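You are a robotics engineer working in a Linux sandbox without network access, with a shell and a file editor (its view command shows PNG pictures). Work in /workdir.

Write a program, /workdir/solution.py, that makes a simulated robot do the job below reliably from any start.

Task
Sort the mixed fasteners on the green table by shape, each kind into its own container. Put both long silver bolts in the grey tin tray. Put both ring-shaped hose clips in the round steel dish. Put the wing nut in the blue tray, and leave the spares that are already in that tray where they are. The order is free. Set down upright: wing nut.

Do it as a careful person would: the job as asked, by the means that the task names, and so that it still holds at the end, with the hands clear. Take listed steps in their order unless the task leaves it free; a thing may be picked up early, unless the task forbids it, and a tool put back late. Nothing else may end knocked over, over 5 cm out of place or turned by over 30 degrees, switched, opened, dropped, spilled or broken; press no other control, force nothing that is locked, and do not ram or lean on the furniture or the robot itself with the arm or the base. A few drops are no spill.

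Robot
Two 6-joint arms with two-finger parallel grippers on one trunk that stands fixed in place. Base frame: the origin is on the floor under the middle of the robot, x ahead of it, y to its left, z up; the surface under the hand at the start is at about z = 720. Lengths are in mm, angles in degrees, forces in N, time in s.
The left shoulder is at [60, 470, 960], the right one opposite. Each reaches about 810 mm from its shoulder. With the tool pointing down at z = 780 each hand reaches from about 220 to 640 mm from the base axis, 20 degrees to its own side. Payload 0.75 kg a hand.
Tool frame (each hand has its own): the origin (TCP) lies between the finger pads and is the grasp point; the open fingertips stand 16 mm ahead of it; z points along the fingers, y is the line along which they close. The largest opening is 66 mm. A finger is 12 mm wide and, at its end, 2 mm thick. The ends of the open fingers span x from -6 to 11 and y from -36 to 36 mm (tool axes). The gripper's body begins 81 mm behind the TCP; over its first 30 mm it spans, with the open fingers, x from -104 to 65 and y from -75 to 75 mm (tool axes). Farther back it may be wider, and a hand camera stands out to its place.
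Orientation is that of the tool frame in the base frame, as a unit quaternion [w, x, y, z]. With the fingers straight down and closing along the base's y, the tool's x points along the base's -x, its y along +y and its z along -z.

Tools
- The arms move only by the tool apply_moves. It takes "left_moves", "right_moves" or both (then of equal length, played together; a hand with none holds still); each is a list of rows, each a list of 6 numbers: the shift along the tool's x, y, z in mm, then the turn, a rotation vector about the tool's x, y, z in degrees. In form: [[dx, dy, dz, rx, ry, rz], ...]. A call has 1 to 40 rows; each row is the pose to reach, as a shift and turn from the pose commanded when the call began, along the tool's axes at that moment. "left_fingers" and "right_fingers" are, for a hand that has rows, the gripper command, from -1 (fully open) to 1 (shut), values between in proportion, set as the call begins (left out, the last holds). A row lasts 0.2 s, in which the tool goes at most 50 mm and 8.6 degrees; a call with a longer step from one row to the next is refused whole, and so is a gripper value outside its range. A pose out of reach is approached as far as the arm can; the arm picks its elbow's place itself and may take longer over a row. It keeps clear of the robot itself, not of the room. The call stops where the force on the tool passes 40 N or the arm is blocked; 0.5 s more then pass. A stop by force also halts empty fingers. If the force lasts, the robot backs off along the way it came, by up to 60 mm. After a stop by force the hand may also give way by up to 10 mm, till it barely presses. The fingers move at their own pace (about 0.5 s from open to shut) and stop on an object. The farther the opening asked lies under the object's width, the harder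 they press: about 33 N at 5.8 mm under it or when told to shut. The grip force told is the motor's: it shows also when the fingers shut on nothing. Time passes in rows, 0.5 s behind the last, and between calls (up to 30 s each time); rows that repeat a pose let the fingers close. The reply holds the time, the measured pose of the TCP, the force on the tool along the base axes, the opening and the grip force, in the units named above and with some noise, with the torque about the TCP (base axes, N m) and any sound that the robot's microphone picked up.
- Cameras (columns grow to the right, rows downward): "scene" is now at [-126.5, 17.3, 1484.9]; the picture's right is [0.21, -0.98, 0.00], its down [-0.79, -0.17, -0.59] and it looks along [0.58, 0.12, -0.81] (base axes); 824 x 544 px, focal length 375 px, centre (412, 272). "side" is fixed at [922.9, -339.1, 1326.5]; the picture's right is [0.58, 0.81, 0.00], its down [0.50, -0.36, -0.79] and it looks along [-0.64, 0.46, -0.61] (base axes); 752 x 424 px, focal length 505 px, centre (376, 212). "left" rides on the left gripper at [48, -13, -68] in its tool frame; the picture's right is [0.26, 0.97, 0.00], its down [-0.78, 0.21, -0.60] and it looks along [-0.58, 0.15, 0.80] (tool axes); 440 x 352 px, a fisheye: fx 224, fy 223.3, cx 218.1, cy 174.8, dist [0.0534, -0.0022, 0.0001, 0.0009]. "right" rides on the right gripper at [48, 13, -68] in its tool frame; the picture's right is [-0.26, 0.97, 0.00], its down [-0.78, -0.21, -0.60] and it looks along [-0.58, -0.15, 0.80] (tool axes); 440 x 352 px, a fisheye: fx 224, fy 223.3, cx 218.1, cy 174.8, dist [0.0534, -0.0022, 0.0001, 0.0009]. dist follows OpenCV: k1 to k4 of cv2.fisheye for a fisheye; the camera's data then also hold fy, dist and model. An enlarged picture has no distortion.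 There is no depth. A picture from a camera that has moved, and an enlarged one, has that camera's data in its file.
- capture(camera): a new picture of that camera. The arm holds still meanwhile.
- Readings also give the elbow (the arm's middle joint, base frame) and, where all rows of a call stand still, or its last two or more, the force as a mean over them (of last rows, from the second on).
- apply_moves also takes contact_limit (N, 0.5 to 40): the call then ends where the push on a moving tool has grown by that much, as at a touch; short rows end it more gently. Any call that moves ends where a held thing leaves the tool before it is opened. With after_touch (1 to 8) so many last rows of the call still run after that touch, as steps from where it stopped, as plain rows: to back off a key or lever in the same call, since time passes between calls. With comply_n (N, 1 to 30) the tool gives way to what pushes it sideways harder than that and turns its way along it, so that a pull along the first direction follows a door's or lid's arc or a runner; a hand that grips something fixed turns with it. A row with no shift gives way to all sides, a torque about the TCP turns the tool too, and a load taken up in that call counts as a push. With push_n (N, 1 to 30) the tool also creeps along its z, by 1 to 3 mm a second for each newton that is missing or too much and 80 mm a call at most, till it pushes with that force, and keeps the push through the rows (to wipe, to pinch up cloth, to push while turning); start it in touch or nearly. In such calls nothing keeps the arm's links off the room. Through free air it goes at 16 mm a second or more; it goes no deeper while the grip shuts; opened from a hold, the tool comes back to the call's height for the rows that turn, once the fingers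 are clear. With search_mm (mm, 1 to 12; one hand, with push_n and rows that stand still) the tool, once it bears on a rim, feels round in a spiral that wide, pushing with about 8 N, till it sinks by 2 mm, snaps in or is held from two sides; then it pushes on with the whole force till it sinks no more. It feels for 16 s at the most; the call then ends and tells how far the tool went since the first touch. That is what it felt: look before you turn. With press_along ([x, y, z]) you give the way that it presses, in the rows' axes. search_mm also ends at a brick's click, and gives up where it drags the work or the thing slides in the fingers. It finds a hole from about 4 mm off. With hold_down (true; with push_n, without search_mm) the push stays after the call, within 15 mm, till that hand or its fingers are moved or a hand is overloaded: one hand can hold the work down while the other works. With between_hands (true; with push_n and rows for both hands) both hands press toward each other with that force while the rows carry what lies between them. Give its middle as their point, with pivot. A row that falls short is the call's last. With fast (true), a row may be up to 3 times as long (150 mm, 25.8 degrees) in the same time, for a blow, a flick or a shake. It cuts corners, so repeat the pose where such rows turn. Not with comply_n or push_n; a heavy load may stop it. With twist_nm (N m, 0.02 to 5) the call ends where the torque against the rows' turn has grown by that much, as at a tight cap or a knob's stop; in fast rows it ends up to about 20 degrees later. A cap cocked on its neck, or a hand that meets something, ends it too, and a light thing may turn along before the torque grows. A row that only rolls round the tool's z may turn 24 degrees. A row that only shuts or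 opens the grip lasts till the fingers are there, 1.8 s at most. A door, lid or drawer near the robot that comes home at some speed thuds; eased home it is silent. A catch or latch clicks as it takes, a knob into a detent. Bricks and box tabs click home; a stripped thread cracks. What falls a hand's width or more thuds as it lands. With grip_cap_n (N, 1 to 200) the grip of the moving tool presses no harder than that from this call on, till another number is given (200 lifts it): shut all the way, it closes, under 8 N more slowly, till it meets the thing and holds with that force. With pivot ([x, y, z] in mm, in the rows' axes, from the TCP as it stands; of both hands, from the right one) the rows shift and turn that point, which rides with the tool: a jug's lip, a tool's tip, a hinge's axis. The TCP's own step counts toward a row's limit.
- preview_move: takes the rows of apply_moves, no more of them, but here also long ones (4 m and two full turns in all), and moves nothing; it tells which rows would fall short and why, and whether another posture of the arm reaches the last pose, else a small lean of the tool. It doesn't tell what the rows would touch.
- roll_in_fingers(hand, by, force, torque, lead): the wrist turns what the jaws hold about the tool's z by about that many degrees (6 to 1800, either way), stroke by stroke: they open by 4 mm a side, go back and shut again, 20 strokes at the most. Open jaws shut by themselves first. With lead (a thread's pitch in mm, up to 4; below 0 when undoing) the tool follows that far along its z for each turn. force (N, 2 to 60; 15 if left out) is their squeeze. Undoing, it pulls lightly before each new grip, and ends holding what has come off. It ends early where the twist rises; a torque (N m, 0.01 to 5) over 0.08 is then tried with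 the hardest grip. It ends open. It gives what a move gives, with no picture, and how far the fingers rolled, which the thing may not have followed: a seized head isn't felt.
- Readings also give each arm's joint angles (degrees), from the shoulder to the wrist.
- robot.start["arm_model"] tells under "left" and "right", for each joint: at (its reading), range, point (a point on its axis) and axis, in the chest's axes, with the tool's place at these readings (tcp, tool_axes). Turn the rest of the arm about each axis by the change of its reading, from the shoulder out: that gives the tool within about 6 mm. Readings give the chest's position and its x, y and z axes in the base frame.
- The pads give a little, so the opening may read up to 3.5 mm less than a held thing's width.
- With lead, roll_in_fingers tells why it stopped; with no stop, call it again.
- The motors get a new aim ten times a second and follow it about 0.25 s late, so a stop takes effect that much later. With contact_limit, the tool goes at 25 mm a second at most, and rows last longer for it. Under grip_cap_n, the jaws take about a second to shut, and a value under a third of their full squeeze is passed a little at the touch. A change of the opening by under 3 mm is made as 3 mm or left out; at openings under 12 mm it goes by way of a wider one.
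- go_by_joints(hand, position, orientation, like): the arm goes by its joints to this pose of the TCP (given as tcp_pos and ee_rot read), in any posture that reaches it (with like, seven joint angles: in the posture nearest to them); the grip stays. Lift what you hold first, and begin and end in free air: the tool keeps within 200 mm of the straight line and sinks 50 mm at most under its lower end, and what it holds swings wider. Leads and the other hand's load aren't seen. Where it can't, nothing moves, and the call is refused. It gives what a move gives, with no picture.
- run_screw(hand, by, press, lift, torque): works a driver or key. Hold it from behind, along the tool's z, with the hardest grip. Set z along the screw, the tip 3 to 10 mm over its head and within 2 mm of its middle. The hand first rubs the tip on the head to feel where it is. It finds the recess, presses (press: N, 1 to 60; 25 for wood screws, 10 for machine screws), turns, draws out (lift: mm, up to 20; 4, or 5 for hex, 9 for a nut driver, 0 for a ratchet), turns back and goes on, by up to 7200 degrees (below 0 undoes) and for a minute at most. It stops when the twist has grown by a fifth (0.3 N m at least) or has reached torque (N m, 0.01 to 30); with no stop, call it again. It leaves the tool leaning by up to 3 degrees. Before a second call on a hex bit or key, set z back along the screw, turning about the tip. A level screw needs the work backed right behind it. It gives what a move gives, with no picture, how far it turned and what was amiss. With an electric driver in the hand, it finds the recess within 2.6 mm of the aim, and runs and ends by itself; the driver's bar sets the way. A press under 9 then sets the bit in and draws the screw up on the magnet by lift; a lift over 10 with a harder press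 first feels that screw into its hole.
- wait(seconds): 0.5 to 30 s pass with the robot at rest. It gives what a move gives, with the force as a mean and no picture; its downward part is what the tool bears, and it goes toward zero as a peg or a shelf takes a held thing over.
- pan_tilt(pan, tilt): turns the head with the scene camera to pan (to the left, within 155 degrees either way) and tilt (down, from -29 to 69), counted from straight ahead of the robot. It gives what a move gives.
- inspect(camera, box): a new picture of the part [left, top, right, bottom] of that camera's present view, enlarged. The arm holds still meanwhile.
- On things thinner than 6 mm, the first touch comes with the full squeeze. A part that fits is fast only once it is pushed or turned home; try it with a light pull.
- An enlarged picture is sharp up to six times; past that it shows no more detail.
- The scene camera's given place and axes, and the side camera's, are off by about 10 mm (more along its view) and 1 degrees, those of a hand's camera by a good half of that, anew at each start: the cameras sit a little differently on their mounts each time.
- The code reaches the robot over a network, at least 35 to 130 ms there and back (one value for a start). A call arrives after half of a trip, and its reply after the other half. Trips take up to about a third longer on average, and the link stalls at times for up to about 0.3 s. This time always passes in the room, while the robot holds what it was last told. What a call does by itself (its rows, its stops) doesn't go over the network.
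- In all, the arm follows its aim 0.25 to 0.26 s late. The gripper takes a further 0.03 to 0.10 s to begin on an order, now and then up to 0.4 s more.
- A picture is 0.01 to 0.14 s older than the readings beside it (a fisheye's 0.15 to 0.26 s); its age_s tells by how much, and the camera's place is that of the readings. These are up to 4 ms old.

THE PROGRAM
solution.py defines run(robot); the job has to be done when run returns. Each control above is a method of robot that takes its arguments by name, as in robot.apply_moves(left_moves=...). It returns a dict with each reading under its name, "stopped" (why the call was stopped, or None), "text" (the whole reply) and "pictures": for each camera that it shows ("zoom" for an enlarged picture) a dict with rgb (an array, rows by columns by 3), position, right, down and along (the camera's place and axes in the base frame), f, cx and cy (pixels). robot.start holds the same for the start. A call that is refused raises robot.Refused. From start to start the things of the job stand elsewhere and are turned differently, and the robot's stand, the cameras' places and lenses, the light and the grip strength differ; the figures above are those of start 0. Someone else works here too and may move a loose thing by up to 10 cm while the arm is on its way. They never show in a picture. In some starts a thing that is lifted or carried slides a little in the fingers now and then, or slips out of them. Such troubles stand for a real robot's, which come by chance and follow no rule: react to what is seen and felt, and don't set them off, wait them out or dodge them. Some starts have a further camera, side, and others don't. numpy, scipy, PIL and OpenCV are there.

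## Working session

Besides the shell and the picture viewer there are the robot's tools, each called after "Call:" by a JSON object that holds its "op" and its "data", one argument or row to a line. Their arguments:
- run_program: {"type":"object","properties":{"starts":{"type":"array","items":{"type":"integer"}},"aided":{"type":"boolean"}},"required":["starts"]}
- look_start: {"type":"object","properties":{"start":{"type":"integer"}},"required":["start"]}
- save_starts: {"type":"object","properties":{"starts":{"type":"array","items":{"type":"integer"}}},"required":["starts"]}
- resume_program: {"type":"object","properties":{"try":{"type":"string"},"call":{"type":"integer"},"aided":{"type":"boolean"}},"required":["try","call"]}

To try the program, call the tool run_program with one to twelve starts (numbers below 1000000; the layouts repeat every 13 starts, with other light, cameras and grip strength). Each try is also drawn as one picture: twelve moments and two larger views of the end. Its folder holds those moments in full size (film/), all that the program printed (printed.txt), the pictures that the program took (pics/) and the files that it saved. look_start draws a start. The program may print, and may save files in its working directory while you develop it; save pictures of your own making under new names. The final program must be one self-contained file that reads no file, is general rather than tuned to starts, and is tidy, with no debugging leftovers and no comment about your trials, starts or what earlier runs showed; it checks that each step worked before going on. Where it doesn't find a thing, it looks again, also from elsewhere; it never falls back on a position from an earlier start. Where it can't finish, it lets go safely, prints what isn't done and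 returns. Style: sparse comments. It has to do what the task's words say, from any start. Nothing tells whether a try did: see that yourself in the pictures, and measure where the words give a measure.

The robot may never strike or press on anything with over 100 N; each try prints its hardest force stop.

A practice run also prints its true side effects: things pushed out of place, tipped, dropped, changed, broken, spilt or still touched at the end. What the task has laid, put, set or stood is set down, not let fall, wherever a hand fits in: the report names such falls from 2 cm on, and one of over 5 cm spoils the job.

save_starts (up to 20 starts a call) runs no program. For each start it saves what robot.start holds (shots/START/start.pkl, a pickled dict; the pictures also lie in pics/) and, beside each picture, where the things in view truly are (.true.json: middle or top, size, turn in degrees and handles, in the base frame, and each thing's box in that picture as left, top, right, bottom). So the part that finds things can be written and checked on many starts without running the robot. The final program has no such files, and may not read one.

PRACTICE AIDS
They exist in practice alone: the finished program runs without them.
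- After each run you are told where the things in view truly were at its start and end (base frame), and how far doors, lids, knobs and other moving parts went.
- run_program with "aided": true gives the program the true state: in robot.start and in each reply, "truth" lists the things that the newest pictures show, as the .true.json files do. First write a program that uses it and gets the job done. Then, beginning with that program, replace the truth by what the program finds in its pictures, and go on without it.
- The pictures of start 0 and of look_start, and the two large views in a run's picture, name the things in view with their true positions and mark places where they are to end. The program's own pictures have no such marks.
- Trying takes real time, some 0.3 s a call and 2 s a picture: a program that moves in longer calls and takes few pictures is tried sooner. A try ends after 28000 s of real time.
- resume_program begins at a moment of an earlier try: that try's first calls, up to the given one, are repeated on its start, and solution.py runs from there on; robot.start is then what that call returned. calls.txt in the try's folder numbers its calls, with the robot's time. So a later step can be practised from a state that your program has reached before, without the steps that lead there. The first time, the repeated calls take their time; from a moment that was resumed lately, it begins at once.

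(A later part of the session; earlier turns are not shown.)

```bash
cd /workdir && cat src/d_arm.py src/e_plan.py
```

```text
# ---------------------------------------------------------------- arms
# A station is (x, y, z, az, tilt, side): where the point GRIP is, and how the tool is turned.

UPPER_ARM, FOREARM, HAND = 305.9, 300.0, 200.0
ELBOW_OFFSET = 11.3
GRIP = np.array([3.0, 0.0, 11.0])
FULL_OPENING = 66.0
# how far each joint rests from its command after it has fallen (first row) or risen
USUAL_LAG = np.array([[0.13, 2.5, 0.75, 0.12, 0.2, 0.15], [-0.13, 0.33, -0.05, -0.12, -0.27, -0.15]])
JOINT_SLACK = np.array([0.1, 0.15, 0.2, 0.4, 0.3, 0.5])


def tool_pose(station):
    """Fingers down and closing across the heading az; tilt swings them ahead, side to the left."""
    az, tilt, side = np.moveaxis(station[..., 3:], -1, 0)
    R = turn(2, az) @ turn(0, side) @ turn(1, 180 - tilt)
    return pose(R, station[..., :3] - R @ GRIP)


def raised(station, height):
    return station + np.r_[0, 0, height, 0, 0, 0]


def level(station, z):
    return np.r_[station[:2], z, station[3:]]


def between(stations, pace=35):
    path = []
    for a, b in zip(stations, stations[1:]):
        steps = max(np.linalg.norm((b - a)[:3]) / pace, np.linalg.norm((b - a)[3:]) / 7)
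        path += list(np.linspace(a, b, int(steps) + 2)[1:])


def arm_angles(shoulder, T):
    """Swing, lean, bend and the three wrist angles for tool poses; NaN out of reach."""
    x, y, z = np.moveaxis(T[..., :3, 3] - HAND * T[..., :3, 2] - shoulder, -1, 0)
    cosine = (x * x + y * y + z * z - UPPER_ARM ** 2 - FOREARM ** 2) / (2 * UPPER_ARM * FOREARM)
    bend = np.arccos(np.where(np.abs(cosine) < 1, cosine, np.nan))
    lean = np.arctan2(np.hypot(x, y), z) - np.arctan2(FOREARM * np.sin(bend), UPPER_ARM + FOREARM * np.cos(bend))
    swing, lean, bend = np.degrees([np.arctan2(y, x), lean, bend])
    W = turn(1, -lean - bend) @ turn(2, -swing) @ T[..., :3, :3]
    wrist = np.degrees([np.arctan2(W[..., 1, 2], W[..., 0, 2]), np.arccos(np.clip(W[..., 2, 2], -1, 1)),
                        np.arctan2(W[..., 2, 1], -W[..., 2, 0])])
    return np.stack([swing, lean, bend, *wrist], -1)


def arm_pose(shoulder, q):
    upper = turn(2, q[0]) @ turn(1, q[1])
    fore = upper @ turn(1, q[2])
    R = fore @ turn(2, q[3]) @ turn(1, q[4]) @ turn(2, q[5])
    return pose(R, shoulder + UPPER_ARM * upper[:, 2] + FOREARM * fore[:, 2] + HAND * R[:, 2])


def finger_points(opening, side, depths=(16, 8, 0, -9, -19, -31, -45, -62)):
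    """Points on one finger's hull in the tool frame."""
    points = []
    for z in depths:
        half, thickness = 5.5 + 0.24 * (16 - z), min(2 + 0.4 * (16 - z), 24)
        points += [(GRIP[0] + u * half, side * (opening / 2 + v * thickness), z) for u in (-1, 1) for v in (0, 1)]
    return np.array(points)


def gripper_points(opening, sign):
    rail = lattice([-30, 30], np.linspace(-75, 75, 9), [-81])
    camera = np.vstack([lattice([42, 60], [-24 * sign, -3 * sign], [-66]), lattice([65], [-26 * sign, 0], [-81])])
    back = lattice([-104, -80, -55], [-24, 0, 24], [-92])
    return np.vstack([finger_points(opening, 1), finger_points(opening, -1), rail, camera, back])


def finger_outline(opening, sign):
    """Points on the fingers' edges as the hand camera sees them, and the edges' directions."""
    points, directions = [], []
    for side, lower_x in ((sign, -7.3), (-sign, -4.2)):
        corners = np.array([(13.3, 12.2, -10), (8.1, 1.1, 16), (8.1, 0, 16), (-1.8, 0, 16), (lower_x, 0, -10)])
        corners = (corners + (0, opening / 2, 0)) * (1, side, 1)
        for a, b in corners[[(0, 1), (2, 3), (3, 4)], :]:
            points.append(a + (b - a) * np.linspace(0.12, 0.88, 12)[:, None])
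            directions.append(np.tile((a - b) * side, (12, 1)))
    return np.vstack(points), np.vstack(directions)


def measure_mount(view, given, sign):
    """The hand camera's pose in the tool frame, from where it sees the open fingers; or None."""
    points, directions = finger_outline(FULL_OPENING, sign)
    view = View(view.rgb, given, view.f, view.centre + 0.5, view.dist, view.paint)
    light, change = np.minimum(view.light, 0.7), np.zeros(6)

    def outward(T):
        normals = np.cross(directions, points - T[:3, 3])
        return normals / np.linalg.norm(normals, axis=1, keepdims=True)

    for span in (12, 8, 4, 2, 1.2):
        steps = np.arange(-span, span + 0.01, 0.1)
        line = points[:, None] + outward(view.T)[:, None] * steps[:, None]
        profile = view.sample(light, line, np.nan)
        rise = np.nan_to_num(profile[:, 8:] - profile[:, :-8])
        rays = (line[np.arange(len(line)), rise.argmax(1) + 4] - view.eye) @ view.T[:3, :3]

        def misfit(change):
            T = nudged(given, change)
            gaps = (rays @ T[:3, :3].T * outward(T)).sum(1)
            return np.r_[np.where(rise.max(1) > 0.06, gaps, span), change * [0.05, 0.05, 0.03, 2, 2, 2]]

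        fit = least_squares(misfit, change, loss="cauchy", f_scale=span / 5)
        change, view.T = fit.x, nudged(given, fit.x)
    return view.T if np.mean(np.abs(fit.fun[:-6]) < 0.45) > 0.75 else None


class Arm:
    """One arm and its camera. `fix` leads from the pose that is read to the true pose in the map."""

    def __init__(self, robot, side):
        self.robot, self.side = robot, side
        self.sign = 1 if side == "left" else -1
        self.shoulder = np.add(robot.start["chest position"], (60, 470 * self.sign, -TABLE_Z))
        self.home = np.array([300, 430 * self.sign, 290, -10 * self.sign, 0, 0.0])
        self.fix = np.zeros(6)
        self.rising = np.ones(6, int)
        self.note(robot.start)
        self.lens = View.of({"pictures": {side: robot.start["pictures"][side]}})
        self.given_mount = self.mount = np.linalg.inv(self.read) @ self.lens.T
        self.paint = None
        self.command = self.station = self.grip = None

    def note(self, reply):
        w, x, y, z = reply[f"{self.side}_ee_rot"]
        self.read = pose(Rotation.from_quat([x, y, z, w]).as_matrix(), reply[f"{self.side}_tcp_pos"] - TABLE_Z * UP)
        self.opening = reply[f"{self.side}_width"]

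    @property
    def T(self):
        return nudged(self.read, self.fix)

    @property
    def grip_point(self):
        return carry(self.T, GRIP[None])[0]

    def to_read(self, stations):
        return nudged(tool_pose(stations), -self.fix)

    def angles(self, stations):
        return arm_angles(self.shoulder, self.to_read(stations))

    def radial(self, points):
        """The heading from the shoulder to the points."""
        d = points[..., :2] - self.shoulder[:2]
        return np.degrees(np.arctan2(d[..., 1], d[..., 0]))

    def jump(self, station):
        """Go by the joints; afterwards the commanded pose is known exactly."""
        T, q = self.to_read(station), self.angles(station)
        self.rising = (q > arm_angles(self.shoulder, self.read)).astype(int)
        x, y, z, w = Rotation.from_matrix(T[:3, :3]).as_quat()
        like = [-self.sign * q[0], q[1] - ELBOW_OFFSET, 0, q[2] + ELBOW_OFFSET, -self.sign * q[3], q[4], -self.sign * q[5]]
        try:
            reply = self.robot.go_by_joints(hand=self.side, position=(T[:3, 3] + TABLE_Z * UP).tolist(),
                                            orientation=[w, x, y, z], like=[float(a) for a in like])
        except self.robot.Refused:
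            raise Trouble(f"the {self.side} arm cannot go there")
        self.note(reply)
        self.command, self.station = T, station
        self.check(reply)

    def check(self, reply):
        if reply["stopped"] or "as far as the arm can" in reply["text"]:
            self.command = None
            raise Trouble(f"the {self.side} arm did not get there: {(reply['stopped'] or 'out of reach').split(';')[0]}")

    def send(self, rows, opening=None):
        order = {f"{self.side}_moves": np.asarray(rows, float).tolist()}
        if opening is not None:
            order[f"{self.side}_fingers"] = float(np.clip(1 - 2 * opening / FULL_OPENING, -1, 1))
        reply = self.robot.apply_moves(**order)
        self.note(reply)
        return reply

    def follow(self, commands, opening=None):
        rows, back = [np.zeros(6)], np.linalg.inv(self.command)
        for command in commands:
            row = difference(back @ command, np.eye(4))
            steps = max(np.linalg.norm((row - rows[-1])[:3]) / 48, np.linalg.norm((row - rows[-1])[3:]) / 8.3)
            rows += list(np.linspace(rows[-1], row, int(steps) + 2)[1:])
        self.command = commands[-1]
        self.check(self.send(rows[1:] + rows[-1:], opening))

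    def reach(self, q):
        return np.linalg.norm(arm_pose(np.zeros(3), q)[:2, 3])

    def lag(self, rising, q):
        """How far each joint usually rests from its command; the shoulder's lag grows with the reach."""
        lag = USUAL_LAG[rising, range(6)]
        lag[1] *= 0.4 + self.reach(q) / 830
        return lag

    def go(self, *stations, pace=35, opening=None):
        """Straight lines through the stations, each joint's command leading it by its friction."""
        path = between([np.r_[self.grip_point, self.station[3:]], *stations], pace)
        wanted = self.angles(path)
        if np.isnan(wanted).any():
            raise Trouble("the way is out of reach")
        for first in range(0, len(path), 18):
            q, commands = arm_angles(self.shoulder, self.read), []
            extra = np.clip(q - arm_angles(self.shoulder, self.command) - self.lag(self.rising, q), -0.4, 0.4)
            for want in wanted[first:first + 18]:
                moving = np.abs(want - q) > JOINT_SLACK
                rising = np.where(moving, want > q, self.rising)
                extra = np.where(rising == self.rising, np.nan_to_num(extra), 0)
                self.rising, q = rising, np.where(moving, want, q)
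                commands.append(arm_pose(self.shoulder, want - self.lag(rising, want) - extra))
            self.follow(commands, opening)
            self.station = path[first:first + 18][-1]

    def touch_down(self, most, expected=0.0):
        """Sink till the hand is held up, then lift it just clear. Tells whether it was held up.

        Only the shoulder presses, which keeps the hand from sliding and dragging a tray along.
        """
        start, least = self.read, 0.0
        q = arm_angles(self.shoulder, start)
        lag = q - arm_angles(self.shoulder, self.command)
        lowering = self.lag(np.ones(6, int), q)[1]
        lag[1] = lag[1] if lag[1] < lowering + 0.5 else lowering

        def lowered(depth):
            return arm_angles(self.shoulder, nudged(start, np.r_[-depth * UP, 0, 0, 0])) - lag

        for depth in np.arange(2, most, 2):
            q = lowered(min(depth, start[2, 3] - self.read[2, 3] + 2))
            q[1] = lowered(depth)[1]
            if np.isnan(q).any():
                break
            self.follow([arm_pose(self.shoulder, q)])
            short = depth - (start[2, 3] - self.read[2, 3])
            least = min(least, short)
            if short > least + (2.5 if self.grip_point[2] < expected + 4 else 6):
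                self.unload(q)
                return True
        self.rising[1], self.station = 1, np.r_[self.grip_point, self.station[3:]]
        return False

    def unload(self, command):
        """Raise the shoulder's command through its friction till the hand begins to rise."""
        q, z = arm_angles(self.shoulder, self.read), self.read[2, 3]
        self.rising[1] = 0
        lifting = q[1] - self.lag(self.rising, q)[1]
        for lean in np.arange(lifting + 0.6, lifting - 1, -np.degrees(1.5 / self.reach(q))):
            self.follow([arm_pose(self.shoulder, np.r_[command[0], lean, command[2:]])])
            if self.read[2, 3] > z + 0.6:
                break
        self.station = np.r_[self.grip_point, self.station[3:]]

    def fingers(self, opening):
        self.follow([self.command] * 2, opening)

    def holds(self):
        return self.grip is not None and abs(self.opening - self.grip.width) < 1.5 + 0.06 * self.grip.width

    def let_go(self):
        grip, self.grip = self.grip, None
        self.fingers(max(grip.release, min(self.opening + 10, FULL_OPENING)))

    def regain(self, height):
        """After a stop: straight up to that height, and make the commanded pose known again."""
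        rise = max(height - self.grip_point[2], 10) + 20
        self.send(np.linspace(0, 1, int(rise / 15) + 2)[1:, None] * np.r_[rise * self.T[2, :3], 0, 0, 0])
        az, side, pitch = Rotation.from_matrix(self.T[:3, :3] @ turn(1, 180)).as_euler("ZXY", degrees=True)
        radial = self.radial(self.grip_point)
        self.jump(np.r_[self.grip_point, radial + wrap(az - radial), -pitch, side])

    def picture(self, target=None, half=120):
        """A hand picture, enlarged round the target if there is one."""
        if target is None:
            reply = self.robot.capture(camera=self.side)
        else:
            self.lens.T = self.T @ self.mount
            middle = np.clip(self.lens.project(target), half, np.subtract(self.lens.rgb.shape[1::-1], half))
            reply = self.robot.inspect(camera=self.side, box=[int(v) for v in (*(middle - half), *(middle + half))])
        view = View.of(reply, self.paint)
        self.read = view.read = view.T @ np.linalg.inv(self.given_mount)
        view.T = self.T @ self.mount
        view.hide(carry(self.T, finger_points(self.opening, side)) for side in (1, -1))
        return view

    def settle(self, view):
        """Take the view's measured pose as the truth."""
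        self.fix = difference(view.T @ np.linalg.inv(self.mount), view.read)

# ---------------------------------------------------------------- planning

CELL, LEVEL = 2.0, 4.0
CLUTTER_HEIGHT, SPARES_HEIGHT = 52, 24
HOVER_Z = 62.0
HIGH_Z = 130.0
SLAB_X, SLAB_Z = 182.0, (58.0, 114.0)  # the robot's own front, which overhangs the table
TILTS = (0, 10, 18, 24, 29, 34, 39, -10, -20)
YAWS = np.arange(0, 360, 10.0)
RELAY_COST = 45.0


def hull_of_container(container):
    rim = carry(container.T, rim_outline(container.kind)[0])
    return np.vstack([rim, rim * (1, 1, 0)])


def carved(view, solid, grid, limit):
    """The greatest height that something can have over each grid point, given its outline."""
    heights, standing = np.zeros(grid.shape[:2], np.float32), True
    solid = cv2.morphologyEx(solid.astype(np.uint8), cv2.MORPH_OPEN, disc(2)).astype(np.float32)
    for z in np.arange(0, limit, LEVEL):
        standing = standing & (view.sample(solid, grid + np.float32(z * UP)) > 0.5)
        heights += LEVEL * standing
    return heights


class Room:
    """The free room over the table, without the part that is about to be moved."""

    def __init__(self, top, containers, parts):
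        grid = plane(MAP_LOW, MAP_SIZE, CELL, 0)
        known = np.zeros_like(top.hidden)
        for part in parts:
            known |= top.cover(hull_of(part, 3))
        solid = ~top.table & ~known
        for container in containers.values():
            solid &= ~top.cover(hull_of_container(container), 5)
        robot = np.cumsum(top.table, 0) < 10
        self.heights = carved(top, solid & ~robot, grid, CLUTTER_HEIGHT)
        self.flat = np.zeros_like(self.heights, bool)
        for container in containers.values():
            depth, rim = depth_inside(container, grid), CONTAINERS[container.kind][2]
            if container.kind == "steel dish":
                inside = np.clip(1 - depth / WALL[container.kind], 0, 1) * rim
            else:
                inside = np.where(depth < 3, rim, 0)
            if container.kind == "blue tray":
                red = top.washers & ~known
                spares = (np.abs(top.blue - 0.34) > 0.15) & ~red & ~known
                inside = np.maximum(inside, carved(top, spares, grid + FLOOR_Z[container.kind] * UP, SPARES_HEIGHT))
                self.flat = (top.sample(red, grid + FLOOR_Z[container.kind] * UP) > 0.5) & (depth > 0)
            self.heights = np.where(depth > -1.5, inside, self.heights).astype(np.float32)
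        self.off_flat = cv2.distanceTransform(np.uint8(~self.flat), cv2.DIST_L2, 5) * CELL
        self.grid, self.field = grid, None

    def with_parts(self, parts):
        """A copy that holds these parts as well, ready for clearance()."""
        room = copy(self)
        room.heights = self.heights.copy()
        for part in parts:
            local = part.local(self.grid)
            for x, y, radius, height in SHAPES[part.kind].discs:
                under = np.hypot(local[..., 0] - x, local[..., 1] - y) < radius
                room.heights[under] = np.maximum(room.heights[under], part.at[2] + height)
        tops = np.arange(LEVEL, CLUTTER_HEIGHT + 1, LEVEL)
        aside = [cv2.distanceTransform(np.uint8(room.heights <= top - LEVEL + 0.1), cv2.DIST_L2, 5) for top in tops]
        room.field = np.dstack([np.min([np.hypot(np.minimum(d, 50) * CELL, np.float32(max(z - top, 0)))
                                        for d, top in zip(aside, tops)], 0) for z in np.arange(0, 90, LEVEL)])
        return room

    def carrying_height(self, start, end):
        """The height at which what the hand holds passes over everything on the way."""
        near = cv2.dilate(self.heights, disc(46 / CELL))
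        return max(near[self.cells(np.linspace(start[:3], end[:3], 60))[:2]].max() + 12, 30)

    def cells(self, points):
        index = np.rint((points - np.r_[MAP_LOW, 0]) / (CELL, CELL, LEVEL)).astype(int)
        return tuple(np.moveaxis(np.clip(index, 0, np.subtract(self.field.shape, 1)), -1, 0))

    def clearance(self, points):
        return self.field[self.cells(points)]


@dataclass
class Grip:
    """A way to hold a part, in the part's frame."""
    az: float
    width: float
    opening: float
    release: float
    shift: float = 0.0  # along the part's x
    askew: tuple = (0,)  # errors of heading that the closing fingers put right
    sides: tuple = (0,)
    cost: float = 0.0

    def station(self, at, yaw, tilt, side=0.0):
        """The station at which the fingertips hold the part just above its ground."""
        tips = np.vstack([finger_points(self.width, s, [16]) for s in (1, -1)])
        height = 1.8 - carry(tool_pose(np.r_[0, 0, 0, 0, tilt, side]), tips)[:, 2].min()
        az = np.asarray(yaw + self.az, float)
        return np.concatenate([at + heading(yaw) * self.shift + height * UP,
                               np.stack([az, az * 0 + tilt, az * 0 + side], -1)], -1)


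SIDES = (0, 12, -12, 22, -22, 30, -30)
GRIPS = {
    "bolt": [Grip(az, 8.5, 27, 20, askew=(0, 12, -12), sides=SIDES) for az in (0, 180)],
    "hose clip": [Grip(az + off, 40, 62, 52, cost=abs(off) / 8) for az in (0, 180) for off in (0, 15, -15, 30, -30)]
    + [Grip(az, 47, 66, 59, shift=3.5, cost=8) for az in (90, 270)],
    "wing nut": [Grip(az, 11.6, 31, 21, askew=(0, 12, -12, 24, -24), sides=SIDES[:5]) for az in (0, 180)],
}


def penalty(margin, scale):
    """Rises as a margin shrinks; endless where there is none."""
    return np.where(margin > 0, 40 * np.exp(-np.maximum(margin, 0) / scale), np.inf)


def posture_cost(arm, stations):
    _, lean, bend, wrist_roll, wrist_bend, tool_roll = np.moveaxis(arm.angles(stations), -1, 0)
    return (penalty(79.5 - lean, 1.5) + penalty(bend - 10, 4) + penalty(wrist_bend - 11, 4)
            + penalty(110 - np.abs(wrist_roll), 15) + penalty(150 - np.abs(tool_roll), 20) + np.nan_to_num(np.abs(tool_roll)) / 20)


def slab_cost(arm, stations, opening):
    points = carry(arm.to_read(stations), gripper_points(opening, arm.sign))
    gap = np.maximum(points[..., 0] - SLAB_X, np.maximum(SLAB_Z[0] - points[..., 2], points[..., 2] - SLAB_Z[1]))
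    return penalty(gap.min(-1), 3)


def station_cost(arm, room, stations, opening):
    """What speaks against having the gripper at each of the stations (n, 6) and above them."""
    stations[:, 3] = arm.radial(stations) + wrap(stations[:, 3] - arm.radial(stations))
    cost = posture_cost(arm, stations)
    near = np.isfinite(cost) & (stations[:, 0] < 360)
    cost[near] += np.max([slab_cost(arm, raised(stations[near], z), opening) for z in (0, 20, 40, 60)], 0)
    body = gripper_points(opening, arm.sign)
    spare = np.where(body[:, 2] < -60, 4, 0)
    for chunk in np.array_split(np.flatnonzero(np.isfinite(cost)), len(cost) // 4000 + 1):
        points = carry(tool_pose(stations[chunk]), body)
        cost[chunk] += penalty((room.clearance(points) - spare).min(1) - 1.5, 3.5)
    return cost + 0.2 * np.abs(stations[:, 4]) + 0.7 * np.abs(stations[:, 5])


def lying_cost(room, kind, places, yaws):
    """What speaks against laying a part at each of the places (n, 3), with the yaws (n)."""
    discs = SHAPES[kind].discs
    centres = carry(pose(turn(2, yaws), places), discs[:, :3] * (1, 1, 0) + 4 * UP)
    cost = penalty((room.clearance(centres) - discs[:, 2]).min(1) - 1.5, 4)
    if kind == "wing nut":
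        cost += np.minimum(penalty(room.off_flat[room.cells(places)[:2]] - 7.5, 2.5), 90)
    return cost


@dataclass
class Plan:
    cost: float
    arm: Arm
    grip: Grip
    pick: np.ndarray
    put: np.ndarray
    spot: Thing  # where the part will lie
    lift: float


class Planner:
    """Chooses the arm, the grip and the place for one part."""

    def __init__(self, arms, room, part, home, leave_room, failures):
        self.arms, self.room, self.part, self.home = arms, room, part, home
        self.leave_room, self.failures = leave_room, failures

    def cost(self, arm, stations, opening):
        cost = station_cost(arm, self.room, stations, opening)
        for failed_arm, station in self.failures:
            apart = np.linalg.norm((stations - station) / (14, 14, 14, 30, 12, 12), axis=1)
            cost += 15 * np.exp(-apart ** 2) * (arm is failed_arm)
        return cost

    def picks(self, arm, tilt):
        """The best station for each grip that works, as (cost, grip, station)."""
        part, found = self.part, []
        for grip in GRIPS[part.kind]:
            ways = lattice(grip.askew, grip.sides)
            stations = np.array([grip.station(part.at, part.yaw, tilt, side) + (0, 0, 0, askew, 0, 0)
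                                 for askew, side in ways])
            cost = self.cost(arm, stations, grip.opening) + 0.35 * np.abs(ways[:, 0]) + grip.cost
            found.append((cost.min(), grip, stations[cost.argmin()]))
        return sorted((f for f in found if np.isfinite(f[0])), key=lambda f: f[0])

    def puts(self, arm, grip, tilt, places, opening):
        """Costs and stations for laying the part at the places, and its yaws, one column a heading."""
        at, yaw = np.repeat(places, len(YAWS), 0), np.tile(YAWS, len(places))
        stations = grip.station(at, yaw, tilt)
        cost = lying_cost(self.room, self.part.kind, at, yaw)
        free = np.isfinite(cost)
        tried = stations[free]
        cost[free] += self.cost(arm, tried, opening)
        stations[free] = tried
        return cost.reshape(len(places), -1), stations.reshape(len(places), -1, 6)

    @cached_property
    def home_places(self):
        places = carry(self.home.T, lattice(*[np.arange(-78, 79, 3.0)] * 2, [FLOOR_Z[self.home.kind]]))
        return places[(depth_inside(self.home, places) > 12) & (self.room.clearance(places) > 8)]

    @cached_property
    def table_places(self):
        places = lattice(np.arange(290, 520, 20.0), np.arange(-200, 260, 20.0), [0])
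        return places[self.room.clearance(places) > 40]

    def best(self, arm, pick, tilt, places, extra):
        cost, grip, station = pick
        costs, stations = self.puts(arm, grip, tilt, places, grip.release)
        costs = costs + extra + np.abs(stations[..., 3] - station[3]) / 40
        for index in np.argsort(costs, None)[:30]:
            i, j = np.unravel_index(index, costs.shape)
            put, lift = stations[i, j], self.room.carrying_height(station, stations[i, j])
            if np.isfinite(costs[i, j]) and passable(arm, station, put, station[2] + lift):
                return [Plan(cost + costs[i, j], arm, grip, station, put, Thing(self.part.kind, places[i], YAWS[j]), lift)]
        return []

    def crowding(self, places):
        """What it costs that the part reaches into the half which is kept for its fellow."""
        discs = SHAPES[self.part.kind].discs
        centres = self.home.local(carry(pose(turn(2, YAWS), places[:, None]), discs[:, :3] * (1, 1, 0)))
        if self.home.kind == "steel dish":
            gap = (np.linalg.norm(centres[..., :2], axis=-1) - discs[:, 2]).min(-1)
        else:
            gap = (centres[..., 0] * np.sign(centres[..., 0].mean(-1, keepdims=True)) - discs[:, 2]).min(-1)
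        return 1.2 * np.maximum(5 - gap, 0)

    def direct(self, places):
        plans = []
        extra = self.crowding(places) if self.leave_room else np.zeros(1)
        for tilt in TILTS:
            for arm in self.arms:
                for pick in self.picks(arm, tilt)[:2]:
                    if len(places) and not any(plan.cost < pick[0] + extra.min() + 0.2 * abs(tilt) for plan in plans):
                        plans += self.best(arm, pick, tilt, places, extra)
        return plans

    def relayed(self):
        """Plans that lay the part on the table where it can be taken well for its container."""
        grip, places = GRIPS[self.part.kind][0], self.table_places
        if not len(places) or not len(self.home_places):
            return []
        onward = np.full((len(places), 36), np.inf)
        for tilt in TILTS[:7]:
            for arm in self.arms:
                last = self.puts(arm, grip, tilt, self.home_places, grip.release)[0].min()
                if last < onward.min():
                    onward = np.minimum(onward, last + self.puts(arm, grip, tilt, places, grip.opening)[0])
        onward = np.minimum(onward, np.roll(onward, 18, 1)) + RELAY_COST
        onward += np.linalg.norm(places - self.part.at, axis=1)[:, None] / 50
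        firsts = [(pick, arm, tilt) for tilt in TILTS for arm in self.arms for pick in self.picks(arm, tilt)[:1]]
        firsts.sort(key=lambda first: first[0][0])
        return [plan for pick, arm, tilt in firsts[:5] for plan in self.best(arm, pick, tilt, places, onward)]

    def plans(self):
        plans = self.direct(self.home_places)
        if min((plan.cost for plan in plans), default=np.inf) > RELAY_COST + 20:
            plans += self.relayed()
        return sorted(plans, key=lambda plan: plan.cost)


def passable(arm, pick, put, z):
    """Whether the arm gets down to the pick, across and up from the put, clear of its limits."""
    path = between([level(pick, HIGH_Z), level(pick, z), level(put, z), level(put, HIGH_Z)])
    return bool(np.isfinite(posture_cost(arm, path) + slab_cost(arm, path, 40)).all())


def viewpoint(arms, target):
    """An arm and a station from which its camera looks down on the target; or None twice."""
    options = []
    for arm in arms:
        az, tilt = lattice(arm.radial(target) + np.arange(-60, 61, 20), [0, 15, 30]).T
        at = target - heading(az) * (10 + 3.2 * tilt)[:, None] + HIGH_Z * UP
        stations = np.c_[at, az, tilt, 0 * tilt]
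        cost = posture_cost(arm, stations) + slab_cost(arm, stations, FULL_OPENING) + 0.2 * tilt
        options.append((cost.min(), arm, stations[cost.argmin()]))
    cost, arm, station = min(options, key=lambda option: option[0])
    return (arm, station) if np.isfinite(cost) else (None, None)
```

```bash
cd /workdir && cat src/f_job.py src/z_dev.py src/y_exp2.py
```

```text
# ---------------------------------------------------------------- the job

FIELD_LOW, FIELD_SIZE = (170, -400), (520, 820)
NEARLY, FAINTLY = -0.08, -0.25  # scores that will do for a known part, and for a second look
MOST_ROUNDS = 40


class Job:
    def __init__(self, robot):
        self.robot = robot
        self.arms = [Arm(robot, side) for side in ("left", "right")]
        self.map = TableMap()
        self.head_fix, self.wide, self.top = None, None, None
        self.containers = {}
        self.loose = {kind: [] for kind in COUNT}  # still to be moved
        self.sorted = {kind: [] for kind in COUNT}  # seen in their container just now
        self.laid = {kind: [] for kind in COUNT}  # left there earlier, in the container's frame
        self.spotted = {kind: [] for kind in COUNT}  # seen by a hand camera only
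        self.dropped = {}  # where the hand was when a part of that kind slipped out
        self.hints, self.missed, self.failures = [], [], []

    # ---- seeing

    def head_picture(self, middle, half):
        uv = self.wide.project(middle + lattice([-half, half], [-half, half], [0.0]))
        uv = np.clip(uv, 0, self.wide.rgb.shape[1::-1])
        reply = self.robot.inspect(camera="scene", box=[int(v) for v in (*uv.min(0), *uv.max(0))])
        view = View.of(reply, self.top and self.top.paint)
        if self.head_fix is not None:
            view.T = self.head_fix @ view.T
        return view

    def overview(self):
        self.make_way()
        if self.wide is None:
            self.robot.pan_tilt(pan=0, tilt=54)
            self.wide = View.of(self.robot.capture(camera="scene"))
        return stitch([self.head_picture(middle, 158) for middle in lattice([340, 620], [-300, 0, 300], [0])])

    def sight_table(self, arm):
        """Calibrate a hand camera on its fingers and the map. Returns its view and the matches."""
        for x, y, z, az in ((340, 130, 170, -40), (330, 60, 150, -50), (370, 200, 190, -60), (320, 150, 120, -20)):
            arm.jump(np.array([x, y * arm.sign, z, az * arm.sign, 0, 0.0]))
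            arm.fingers(FULL_OPENING)
            view = arm.picture()
            mount = measure_mount(view, arm.given_mount, arm.sign)
            match = None if mount is None else self.map.locate(view, 70)
            if match:
                arm.mount, arm.paint = mount, view.paint
                self.retire(arm)
                return view, match
        raise Trouble(f"the {arm.side} hand's camera does not recognise the table")

    def calibrate(self):
        top = self.overview()
        given = top.T
        self.map.draw(top)
        sights = [self.sight_table(arm) for arm in self.arms]
        top.T = nudged(top.T, np.r_[0, 0, 0, head_tilt(top, [(view.T, *match) for view, match in sights]), 0])
        fits = [find_container(top, kind, scaled=True) for kind in CONTAINERS]
        top.T[2, 3] /= np.median([scale for container, scale in fits if container] or [1.0])
        self.head_fix = top.T @ np.linalg.inv(given)
        self.map.draw(top)
        for arm, (view, _) in zip(self.arms, sights):
            self.map.locate(view, 45)
            arm.settle(view)

    def look(self, arm, target, doubt):
        """A close picture of the target; the hand's true pose is measured on the way."""
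        view = arm.picture(target)
        if self.map.locate(view, doubt):
            arm.settle(view)
        elif doubt > 12 and target is not None:
            view.T = self.look(arm, None, doubt).T
        return view

    def holder(self, part):
        return next((container for container in self.containers.values() if depth_inside(container, part.at) > 0), None)

    def placed(self, kind):
        home = self.containers.get(HOME[kind])
        return [home.from_own(part) for part in self.laid[kind]] if home else []

    def lacking(self, kind):
        return COUNT[kind] - len(self.sorted[kind]) - len(self.loose[kind])

    def note_container(self, view, kind):
        container, before = find_container(view, kind)[0], self.containers.get(kind)
        if container and before:
            container.yaw = before.yaw + wrap(container.yaw - before.yaw, 180)
        if container:
            self.containers[kind] = container
        elif before and vacated(view, before, 6):
            del self.containers[kind]

    def note_sorted(self, view, kind):
        home, most = self.containers.get(HOME[kind]), COUNT[kind] if kind in self.dropped else len(self.laid[kind])
        if home and most:
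            self.sorted[kind] = distinct(self.sorted[kind] + find_inside(view, kind, home))[:most]
            if len(self.sorted[kind]) >= len(self.laid[kind]):
                self.laid[kind] = [home.to_own(part) for part in self.sorted[kind]]

    def note_loose(self, view, kind, low, size):
        """Note the sure matches outside the kind's container. Returns the doubtful ones."""
        matches = [part for part in find_parts(view, kind, low, size) if not self.holder(part)
                   and sum(np.linalg.norm(part.at - other.at) < 8 for other in self.missed) < 2]
        sure = [part for part in matches if part.score > 0 and (view is self.top or in_full_view(view, part))]
        if kind in self.dropped and len(sure) < self.lacking(kind):
            for other in COUNT:
                if other != kind and HOME[other] in self.containers:
                    sure += find_inside(view, kind, self.containers[HOME[other]], self.placed(other))
        self.loose[kind] = distinct(self.loose[kind] + sure)[:COUNT[kind] - len(self.sorted[kind])]
        return [part for part in matches if part.score > FAINTLY and all(part is not other for other in sure)][:3]

    def survey(self):
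        self.top = self.overview()
        self.map.draw(self.top)
        for kind in CONTAINERS:
            self.note_container(self.top, kind)
        self.hints = []
        for kind in COUNT:
            self.sorted[kind], self.loose[kind] = [], self.spotted[kind]
            self.note_sorted(self.top, kind)
            self.hints += self.note_loose(self.top, kind, FIELD_LOW, FIELD_SIZE)

    def search(self):
        """Look with the hands for whatever the head camera does not show clearly."""
        targets = []
        for kind in COUNT:
            if self.lacking(kind) > 0:
                targets += [part.at for part in self.placed(kind) if len(self.laid[kind]) > len(self.sorted[kind])]
                targets += [part.at for part in self.hints if part.kind == kind]
                if kind in self.dropped:
                    targets += [self.dropped[kind], *(container.at for container in self.containers.values())]
        targets += list(lattice([225, 365, 505, 620], [-60, 70, -190, 200, -320, 330], [0.0]))
        visited = []
        while targets:
            kinds = [kind for kind in COUNT if self.lacking(kind) > 0]
            missing = [kind for kind in CONTAINERS if kind not in self.containers]
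            if not kinds and not missing:
                break
            target = targets.pop(0)
            arm, station = viewpoint(self.arms, target)
            if arm is None or any(np.linalg.norm(target - other) < 20 for other in visited):
                continue
            visited.append(target)
            self.make_way(arm)
            arm.jump(station)
            arm.fingers(FULL_OPENING)
            view = self.look(arm, None if missing else target, 30)
            for kind in missing:
                self.note_container(view, kind)
            for kind in kinds:
                known = list(self.loose[kind])
                self.note_sorted(view, kind)
                doubtful = self.note_loose(view, kind, target[:2] - 85, (170, 170))
                self.spotted[kind] = [part for part in self.loose[kind] if all(part is not other for other in known)]
                targets = [part.at for part in doubtful if part.score > 2 * NEARLY] + targets

    def close_look(self, arm, part, doubt):
        view, holder = self.look(arm, part.at, doubt), self.holder(part)
        return view_into(view, holder) if holder else view

    def find_again(self, arm, part):
        found = find_parts(self.close_look(arm, part, 24), part.kind, part.at[:2] - 45, (90, 90), part.at[2], most=3)
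        found = [other for other in found if other.score > NEARLY]
        if not found:
            self.missed.append(part)
            raise Trouble(f"the {part.kind} is not where it was")
        seen = min(found, key=lambda other: np.linalg.norm(other.at - part.at))
        yaw = part.yaw + wrap(seen.yaw - part.yaw, SHAPES[part.kind].period)
        if np.linalg.norm(seen.at - part.at) > 8 or abs(yaw - part.yaw) > 20:
            raise Trouble(f"the {part.kind} has been moved")
        return replace(seen, yaw=yaw)

    def check_container(self, arm, container):
        if (vacated(self.look(arm, None, 24), container, 12)
                or vacated(self.head_picture(container.at, 130), container, 6)):
            raise Trouble(f"the {container.kind} has been moved")

    # ---- moving

    def retire(self, arm):
        """Park the hand beside the table, empty."""
        if arm.station is not None and arm.command is None:
            arm.regain(0)
        if arm.holds():
            arm.touch_down(90)
            arm.let_go()
        arm.grip = None
        if arm.station is not None and arm.station[2] < HIGH_Z - 1:
            arm.go(level(arm.station, HIGH_Z))
        if arm.station is not arm.home:
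            arm.jump(arm.home)

    def make_way(self, worker=None):
        for arm in self.arms:
            if arm is not worker:
                self.retire(arm)

    def take(self, part, plan):
        """Grip the part. Returns the station at which it was gripped."""
        arm, grip = plan.arm, plan.grip
        self.make_way(arm)
        arm.jump(level(plan.pick, HIGH_Z))
        arm.go(level(plan.pick, part.at[2] + HOVER_Z), opening=grip.opening)
        seen = self.find_again(arm, part)
        station = plan.pick + np.r_[seen.at - part.at, seen.yaw - part.yaw, 0, 0]
        arm.go(raised(station, 45), raised(station, 20), pace=12)
        riding = (grip.opening - grip.width) / 2 * np.sin(np.radians(abs(station[5])))
        for _ in range(8):
            closer = refine_part(self.close_look(arm, seen, 8), seen)
            if closer.score < FAINTLY:
                raise Trouble(f"the {part.kind} is not between the fingers")
            station[:3] += closer.at - seen.at
            seen = replace(seen, at=closer.at)
            ahead, aside, above = (arm.grip_point - station[:3]) @ turn(2, station[3])
            centred = abs(ahead) < 3 and abs(aside) < 3.5
            if centred and above < 1.6 + riding:
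                break
            if not centred and above < 6:
                arm.go(raised(station, 20), pace=10)
            for height in (13, 6, 0):
                if arm.grip_point[2] - station[2] > height + 1:
                    arm.go(raised(station, height), pace=4)
        else:
            raise Trouble(f"the hand does not settle over the {part.kind}")
        arm.grip = grip
        arm.fingers(0)
        if not arm.holds():
            arm.let_go()
            raise Trouble(f"the fingers did not get the {part.kind}")
        return level(station, arm.grip_point[2])

    def lay(self, arm, station, leeway):
        """Lower what the hand holds till it stands, within the leeway of the station, and let go."""
        arm.go(raised(station, 17), pace=8)
        self.look(arm, station[:3] * (1, 1, 0), 8)
        for height in (11, 6):
            arm.go(level(station, min(station[2] + height, arm.grip_point[2] - 2.5)), pace=4)
        if not arm.touch_down(30, station[2]) or arm.grip_point[2] > station[2] + leeway:
            raise Trouble("the place is not free")
        arm.let_go()
        arm.go(raised(arm.station, 24), pace=6)
        arm.go(level(station, HOVER_Z + 8), opening=min(arm.opening + 20, FULL_OPENING))

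    def transfer(self, kind, part, plan):
        arm, home = plan.arm, self.holder(plan.spot)
        self.spotted[kind] = [other for other in self.spotted[kind] if other is not part]
        self.failures.append((arm, plan.pick))
        gripped = self.take(part, plan)
        put = raised(plan.put, gripped[2] - plan.pick[2] if gripped[5] == 0 else 0)
        z = gripped[2] - part.at[2] + plan.lift
        self.failures[-1] = arm, plan.put
        try:
            arm.go(level(gripped, z), pace=10)
            arm.go(level(put, z), pace=22)
            if home:
                self.check_container(arm, home)
            if not arm.holds():
                raise Trouble(f"the {kind} has slipped out")
            self.lay(arm, put, 5 if kind == "wing nut" else 18)
        except Trouble:
            if arm.holds():
                if arm.command is None:
                    arm.regain(0)
                arm.go(level(arm.station, z), pace=12)
                arm.go(level(gripped, z), pace=22)
                self.lay(arm, gripped, np.inf)
            else:
                self.dropped[kind] = arm.grip_point * (1, 1, 0)
            raise
        self.failures.pop()
        if home:
            self.laid[kind] = (self.laid[kind] + [home.to_own(plan.spot)])[-COUNT[kind]:]

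    def choose(self):
        """The easiest next move as (kind, part, plan), or None."""
        parts = [part for kind in COUNT for part in self.loose[kind] + self.placed(kind)]
        empty, options = Room(self.top, self.containers, parts), []
        for kind in COUNT:
            for part in self.loose[kind] if HOME[kind] in self.containers else []:
                room = empty.with_parts([other for other in parts if other is not part])
                first = COUNT[kind] - len(self.laid[kind]) > 1
                planner = Planner(self.arms, room, part, self.containers[HOME[kind]], first, self.failures)
                options += [(kind, part, plan) for plan in planner.plans()[:1]]
        return min(options, key=lambda option: option[2].cost, default=None)

    def undone(self):
        counts = {kind: COUNT[kind] - len(self.sorted[kind]) for kind in COUNT}
        return [f"{count} {kind}(s) not seen in the {HOME[kind]}" for kind, count in counts.items() if count]

    def work(self):
        idle = 0
        for _ in range(MOST_ROUNDS):
            try:
                if self.head_fix is None:
                    self.calibrate()
                self.survey()
                move = self.choose()
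                if move is None:
                    self.search()
                    move = self.choose()
                if move:
                    self.transfer(*move)
                idle = 0 if move else idle + 1
                if idle == 2 or not self.undone():
                    break
            except (Trouble, self.robot.Refused) as trouble:
                print(f"{trouble}; looking again")

    def finish(self):
        for arm in self.arms * 3:
            try:
                self.retire(arm)
            except (Trouble, self.robot.Refused) as trouble:
                print(trouble)
        print("Not done: " + "; ".join(self.undone()) if self.undone() else "All parts are in their containers.")


def run(robot):
    job = Job(robot)
    try:
        job.work()
    finally:
        job.finish()

# ================= DEV ONLY
import pickle, time, traceback
np.set_printoptions(precision=1, suppress=True, linewidth=200)
LOG = []
OUT = []
def say(*a):
    OUT.append(' '.join(str(x) for x in a).replace('array',''))
def vd(v): return dict(rgb=cv2.imencode('.png', np.clip(v.rgb,0,255).round().astype(np.uint8))[1], T=v.T.copy(), f=v.f, centre=v.centre+.5, dist=v.dist, paint=v.paint, hidden=np.packbits(v.hidden))
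class Spy:
    def __init__(s, r): s.r=r; s.start=r.start; s.Refused=r.Refused; s.n=0; s.truth=None; s.clock=0
    def __getattr__(s, name):
        f=getattr(s.r,name)
        def call(**kw):
            r=f(**kw); s.n+=1
            if 'truth' in r and r['pictures']: s.truth=r['truth']
            s.clock=r.get('clock',s.clock)
            if 'left_wrist_force' in r: s.force={k:r[k+'_wrist_force'] for k in ('left','right')}
            odd=[l for l in r['text'].split('\n') if not l.startswith(('clock','left','right','chest','head','stops so far','stopped in')) ] if not r['pictures'] else []
            if odd or r.get('stopped'): say('  !',s.n,name,(r.get('stopped') or '')[:70],odd)
            return r
        return call
def wrapm(cls,name,post):
    orig=getattr(cls,name)
    def f(self,*a,**k):
        r=orig(self,*a,**k); post(self,r,*a,**k); return r
    setattr(cls,name,f)
_look=Job.look
def look(self,arm,target,doubt):
    fix=arm.fix.copy(); rd=arm.read.copy(); v=_look(self,arm,target,doubt)
    st=arm.station; e=(arm.grip_point-st[:3])@turn(2,st[3])
    say('   look',self.robot.n,'z%.0f'%st[2],'err',e,'dfix',arm.fix-fix if (arm.fix!=fix).any() else 'NOREG','w%.1f'%arm.opening)
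    LOG.append(('look',arm.side,vd(v),arm.T,arm.opening,target,self.robot.truth)); return v
Job.look=look
def short(d): return [(p.kind[:4],p.at[:2].round(),round(float(p.score),2)) for l in d.values() for p in l]
def flat(d): return [vars(p) for l in d.values() for p in l]
wrapm(Job,'survey',lambda s,r:(say('survey',s.robot.n,'t%.0f'%s.robot.clock,short(s.loose),'in',short(s.sorted),[c.at[:2].round() for c in s.containers.values()]),LOG.append(('top',vd(s.top),{k:c and vars(c) for k,c in s.containers.items()},flat(s.loose),flat(s.laid)))))
wrapm(Job,'choose',lambda s,r:r and say(' plan',r[1].kind,r[2].arm.side,'%.0f'%r[2].cost,r[2].pick.round(),r[2].put.round(),'lift',r[2].lift))
wrapm(Job,'calibrate',lambda s,r:say('cal',[(a.fix,difference(a.mount,a.given_mount)[:3]) for a in s.arms]))
wrapm(Arm,'fingers',lambda s,r,o:say('   fingers',o,'->%.1f'%s.opening,s.grip_point))
TR=[]
_td=Arm.touch_down
def td(s,m,e=0):
    TR.clear(); p=s.grip_point; r=_td(s,m,e)
    say('   touch',r,'dz%.1f'%(s.grip_point[2]-e),'from %.1f'%(p[2]-e),' '.join('%.1f'%(t[2]-e) for t in TR),'xy',(s.grip_point-p)[:2]); return r
Arm.touch_down=td
_follow=Arm.follow
def follow(self,commands,opening=None):
    q0=arm_angles(self.shoulder,self.read); c0=arm_angles(self.shoulder,self.command); z0=self.read[2,3]
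    _follow(self,commands,opening); TR.append(self.grip_point)
    0 and LOG.append(('move',self.side,q0,c0,arm_angles(self.shoulder,np.array(commands)),arm_angles(self.shoulder,self.read),z0,self.read[2,3],commands[-1][2,3],self.robot.force[self.side],self.opening))
Arm.follow=follow
wrapm(Job,'search',lambda s,r:say(' searched',short(s.loose),'in',short(s.sorted)))
_run=run
def run(robot):
    t0=time.time()
    global print
    import builtins
    print=lambda *a:(say('>>',*a),builtins.print(' '.join(map(str,a)).replace('; looking again','')[-60:]))
    try: _run(Spy(robot))
    except Exception: say(traceback.format_exc()); builtins.print('CRASH',traceback.format_exc()[-100:])
    say('real %.0f'%(time.time()-t0))
    open('dev.txt','w').write('\n'.join(OUT)+'\n'); pickle.dump(LOG,open('dev.pkl','wb'))

def work(self):
    self.calibrate()
    for k in range(3):
      try:
        self.survey()
        self.loose=[p for p in self.loose if p.kind=='wing nut']
        part,plan=self.choose(); arm=plan.arm
        g=self.take(part,plan); break
      except Trouble: pass
    arm.go(level(g,40))
    S=np.array([np.r_[g[:2],30,g[3]+d,t,sd] for sd in (50,-50,42,-42,34,-34) for t in (g[4],0) for d in (0,30,-30,60,-60)])
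    c=posture_cost(arm,S)+slab_cost(arm,S,30)-abs(S[:,5])*3
    spot=S[c.argmin()]; say('spot',spot,c.min())
    arm.go(np.r_[g[:2],40,spot[3:5],0]); arm.go(level(spot,40),spot); arm.let_go(); arm.go(raised(spot,60))
    self.survey()
    self.head_picture(self.head_box(spot[:3]*(1,1,0),60))
    nut=[t for t in self.robot.truth if t['name']=='wing nut']; say('nut',nut)
    at=np.r_[nut[0]['centre'][:2],0]
    for az,tilt in ((-70,0),(0,0),(70,0),(20,40),(0,-25)):
        st=np.r_[at[:2],62,arm.radial(at)+az,tilt,0]
        if not np.isfinite(posture_cost(arm,st[None])+slab_cost(arm,st[None],60))[0]: continue
        arm.jump(level(st,130)); arm.go(st,opening=58); self.look(arm,at,24)
        arm.go(level(st,36)); self.look(arm,at,8); arm.go(level(st,130))
Job.work=work
```

```bash
cd /workdir && ls runs | tr '\n' ' '; echo; grep -B3 -A1 "held thing" runs/01[5-9]*/dev.txt | cut -c1-210 | head -120
```

```text
002_start0 003_start1 003_start3 003_start5 004_start7 005_start7 006_start13 006_start15 006_start17 006_start19 006_start20 006_start21 006_start22 006_start23 006_start24 006_start25 007_start0 008_start0 008_start26 009_start0 009_start1 010_start2 010_start3 010_start4 010_start5 010_start6 010_start7 012_start4 013_start27 014_start28 014_start31 014_start35 015_start33 016_start4 017_start10 017_start11 017_start12 017_start5 017_start8 017_start9 018_start22 019_start100 019_start101 019_start102 019_start103 019_start104 019_start105 019_start106 019_start107 019_start108 019_start109 019_start110 019_start111 
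runs/017_start9/dev.txt-   look 135 z28 err [ 1.8 -0.9  3.4] dfix [ 0.3  0.2  0.3  0.1 -0.1 -0. ] w27.4
runs/017_start9/dev.txt-   look 139 z8 err [-1.8  0.2  1.1] dfix [-0.3  0.2 -0.1  0.  -0.1  0. ] w27.4
runs/017_start9/dev.txt-   fingers 0 ->8.2
runs/017_start9/dev.txt:  ! 141 apply_moves stopped in row 5 (right hand): the held thing left the tool; the comma []
runs/017_start9/dev.txt:>> the right arm did not get there: stopped in row 5 (right hand): the held thing left the tool; looking again
runs/017_start9/dev.txt-survey 151 t191 [('bolt', ([520., -57.]), 0.17), ('wing', ([284., 154.]), 0.22)] in [('bolt', ([ 398., -140.]), 0.31), ('hose', ([423., 283.]), 0.41), ('hose', ([470., 287.]), 0.34)] [([
--
runs/019_start101/dev.txt-   look 140 z30 err [ 0.6 -0.2 -2.7] dfix [ 0.4 -0.3 -0.2 -0.   0.2 -0.1] w31.0
runs/019_start101/dev.txt-   look 144 z10 err [-0.2 -0.3  1.7] dfix [-0.4 -0.2 -0.1  0.1 -0.  -0. ] w30.7
runs/019_start101/dev.txt-   fingers 0 ->12.8 [261.9 119.3  10.6]
runs/019_start101/dev.txt:  ! 146 apply_moves stopped in row 5 (left hand): the held thing left the tool; the comman []
runs/019_start101/dev.txt:>> the left arm did not get there: stopped in row 5 (left hand): the held thing left the tool; looking again
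runs/019_start101/dev.txt-survey 156 t361 [] in [('bolt', ([ 343., -248.]), 0.33), ('hose', ([343., 283.]), 0.43), ('hose', ([404., 293.]), 0.41)] [([ 356., -220.]), ([379., 293.]), ([630.,  75.])]
--
runs/019_start102/dev.txt-   look 29 z27 err [-3.9  1.9 -2.7] dfix [-0.2 -0.4  0.1 -0.1  0.2 -0.2] w62.1
runs/019_start102/dev.txt-   look 33 z7 err [-1.8  0.8 -0.5] dfix [-0.1 -0.1 -0.1 -0.1  0.1 -0. ] w61.8
runs/019_start102/dev.txt-   fingers 0 ->40.2 [416.9  99.5   6. ]
runs/019_start102/dev.txt:  ! 36 apply_moves stopped in row 8 (left hand): the held thing left the tool; the comman []
runs/019_start102/dev.txt:>> the left arm did not get there: stopped in row 8 (left hand): the held thing left the tool; looking again
runs/019_start102/dev.txt-survey 46 t86 [('bolt', ([267., -88.]), 0.16), ('bolt', ([450.,  45.]), 0.1), ('hose', ([286.,  86.]), 0.33), ('wing', ([389., 191.]), 0.25)] in [] [([ 429., -145.]), ([442., 303.]), (
--
runs/019_start109/dev.txt-   look 77 z27 err [-0.3 -0.6  0.3] dfix [-0.7 -0.5  0.3  0.1 -0.2 -0.1] w62.1
runs/019_start109/dev.txt-   look 81 z7 err [ 0.5 -0.4 -0.3] dfix [-0.4  0.2  0.2 -0.1 -0.2 -0.1] w62.1
runs/019_start109/dev.txt-   fingers 0 ->40.5 [413.2  63.6   6.8]
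runs/019_start109/dev.txt:  ! 83 apply_moves stopped in row 7 (left hand): the held thing left the tool; the comman []
runs/019_start109/dev.txt:>> the left arm did not get there: stopped in row 7 (left hand): the held thing left the tool; looking again
runs/019_start109/dev.txt-survey 93 t195 [('bolt', ([432., -38.]), 0.14), ('hose', ([417.,  67.]), 0.34), ('wing', ([332., -43.]), 0.26)] in [('hose', ([388., 222.]), 0.37)] [([ 330., -231.]), ([378., 253.]), (
--
runs/019_start109/dev.txt-   look 98 z27 err [0.2 0.3 1.8] dfix [-0.5 -0.6  0.1  0.4 -0.1 -0.2] w61.8
runs/019_start109/dev.txt-   look 102 z7 err [0.3 0.7 0.4] dfix [-0.5 -0.1 -0.1 -0.4 -0.4 -0.1] w61.8
runs/019_start109/dev.txt-   fingers 0 ->40.2 [419.5  64.5   7. ]
runs/019_start109/dev.txt:  ! 104 apply_moves stopped in row 7 (left hand): the held thing left the tool; the comman []
runs/019_start109/dev.txt:>> the left arm did not get there: stopped in row 7 (left hand): the held thing left the tool; looking again
runs/019_start109/dev.txt-survey 114 t283 [('bolt', ([432., -38.]), 0.14), ('hose', ([434.,  46.]), 0.37), ('wing', ([332., -43.]), 0.26)] in [('hose', ([389., 223.]), 0.38)] [([ 330., -231.]), ([378., 252.]), 
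```

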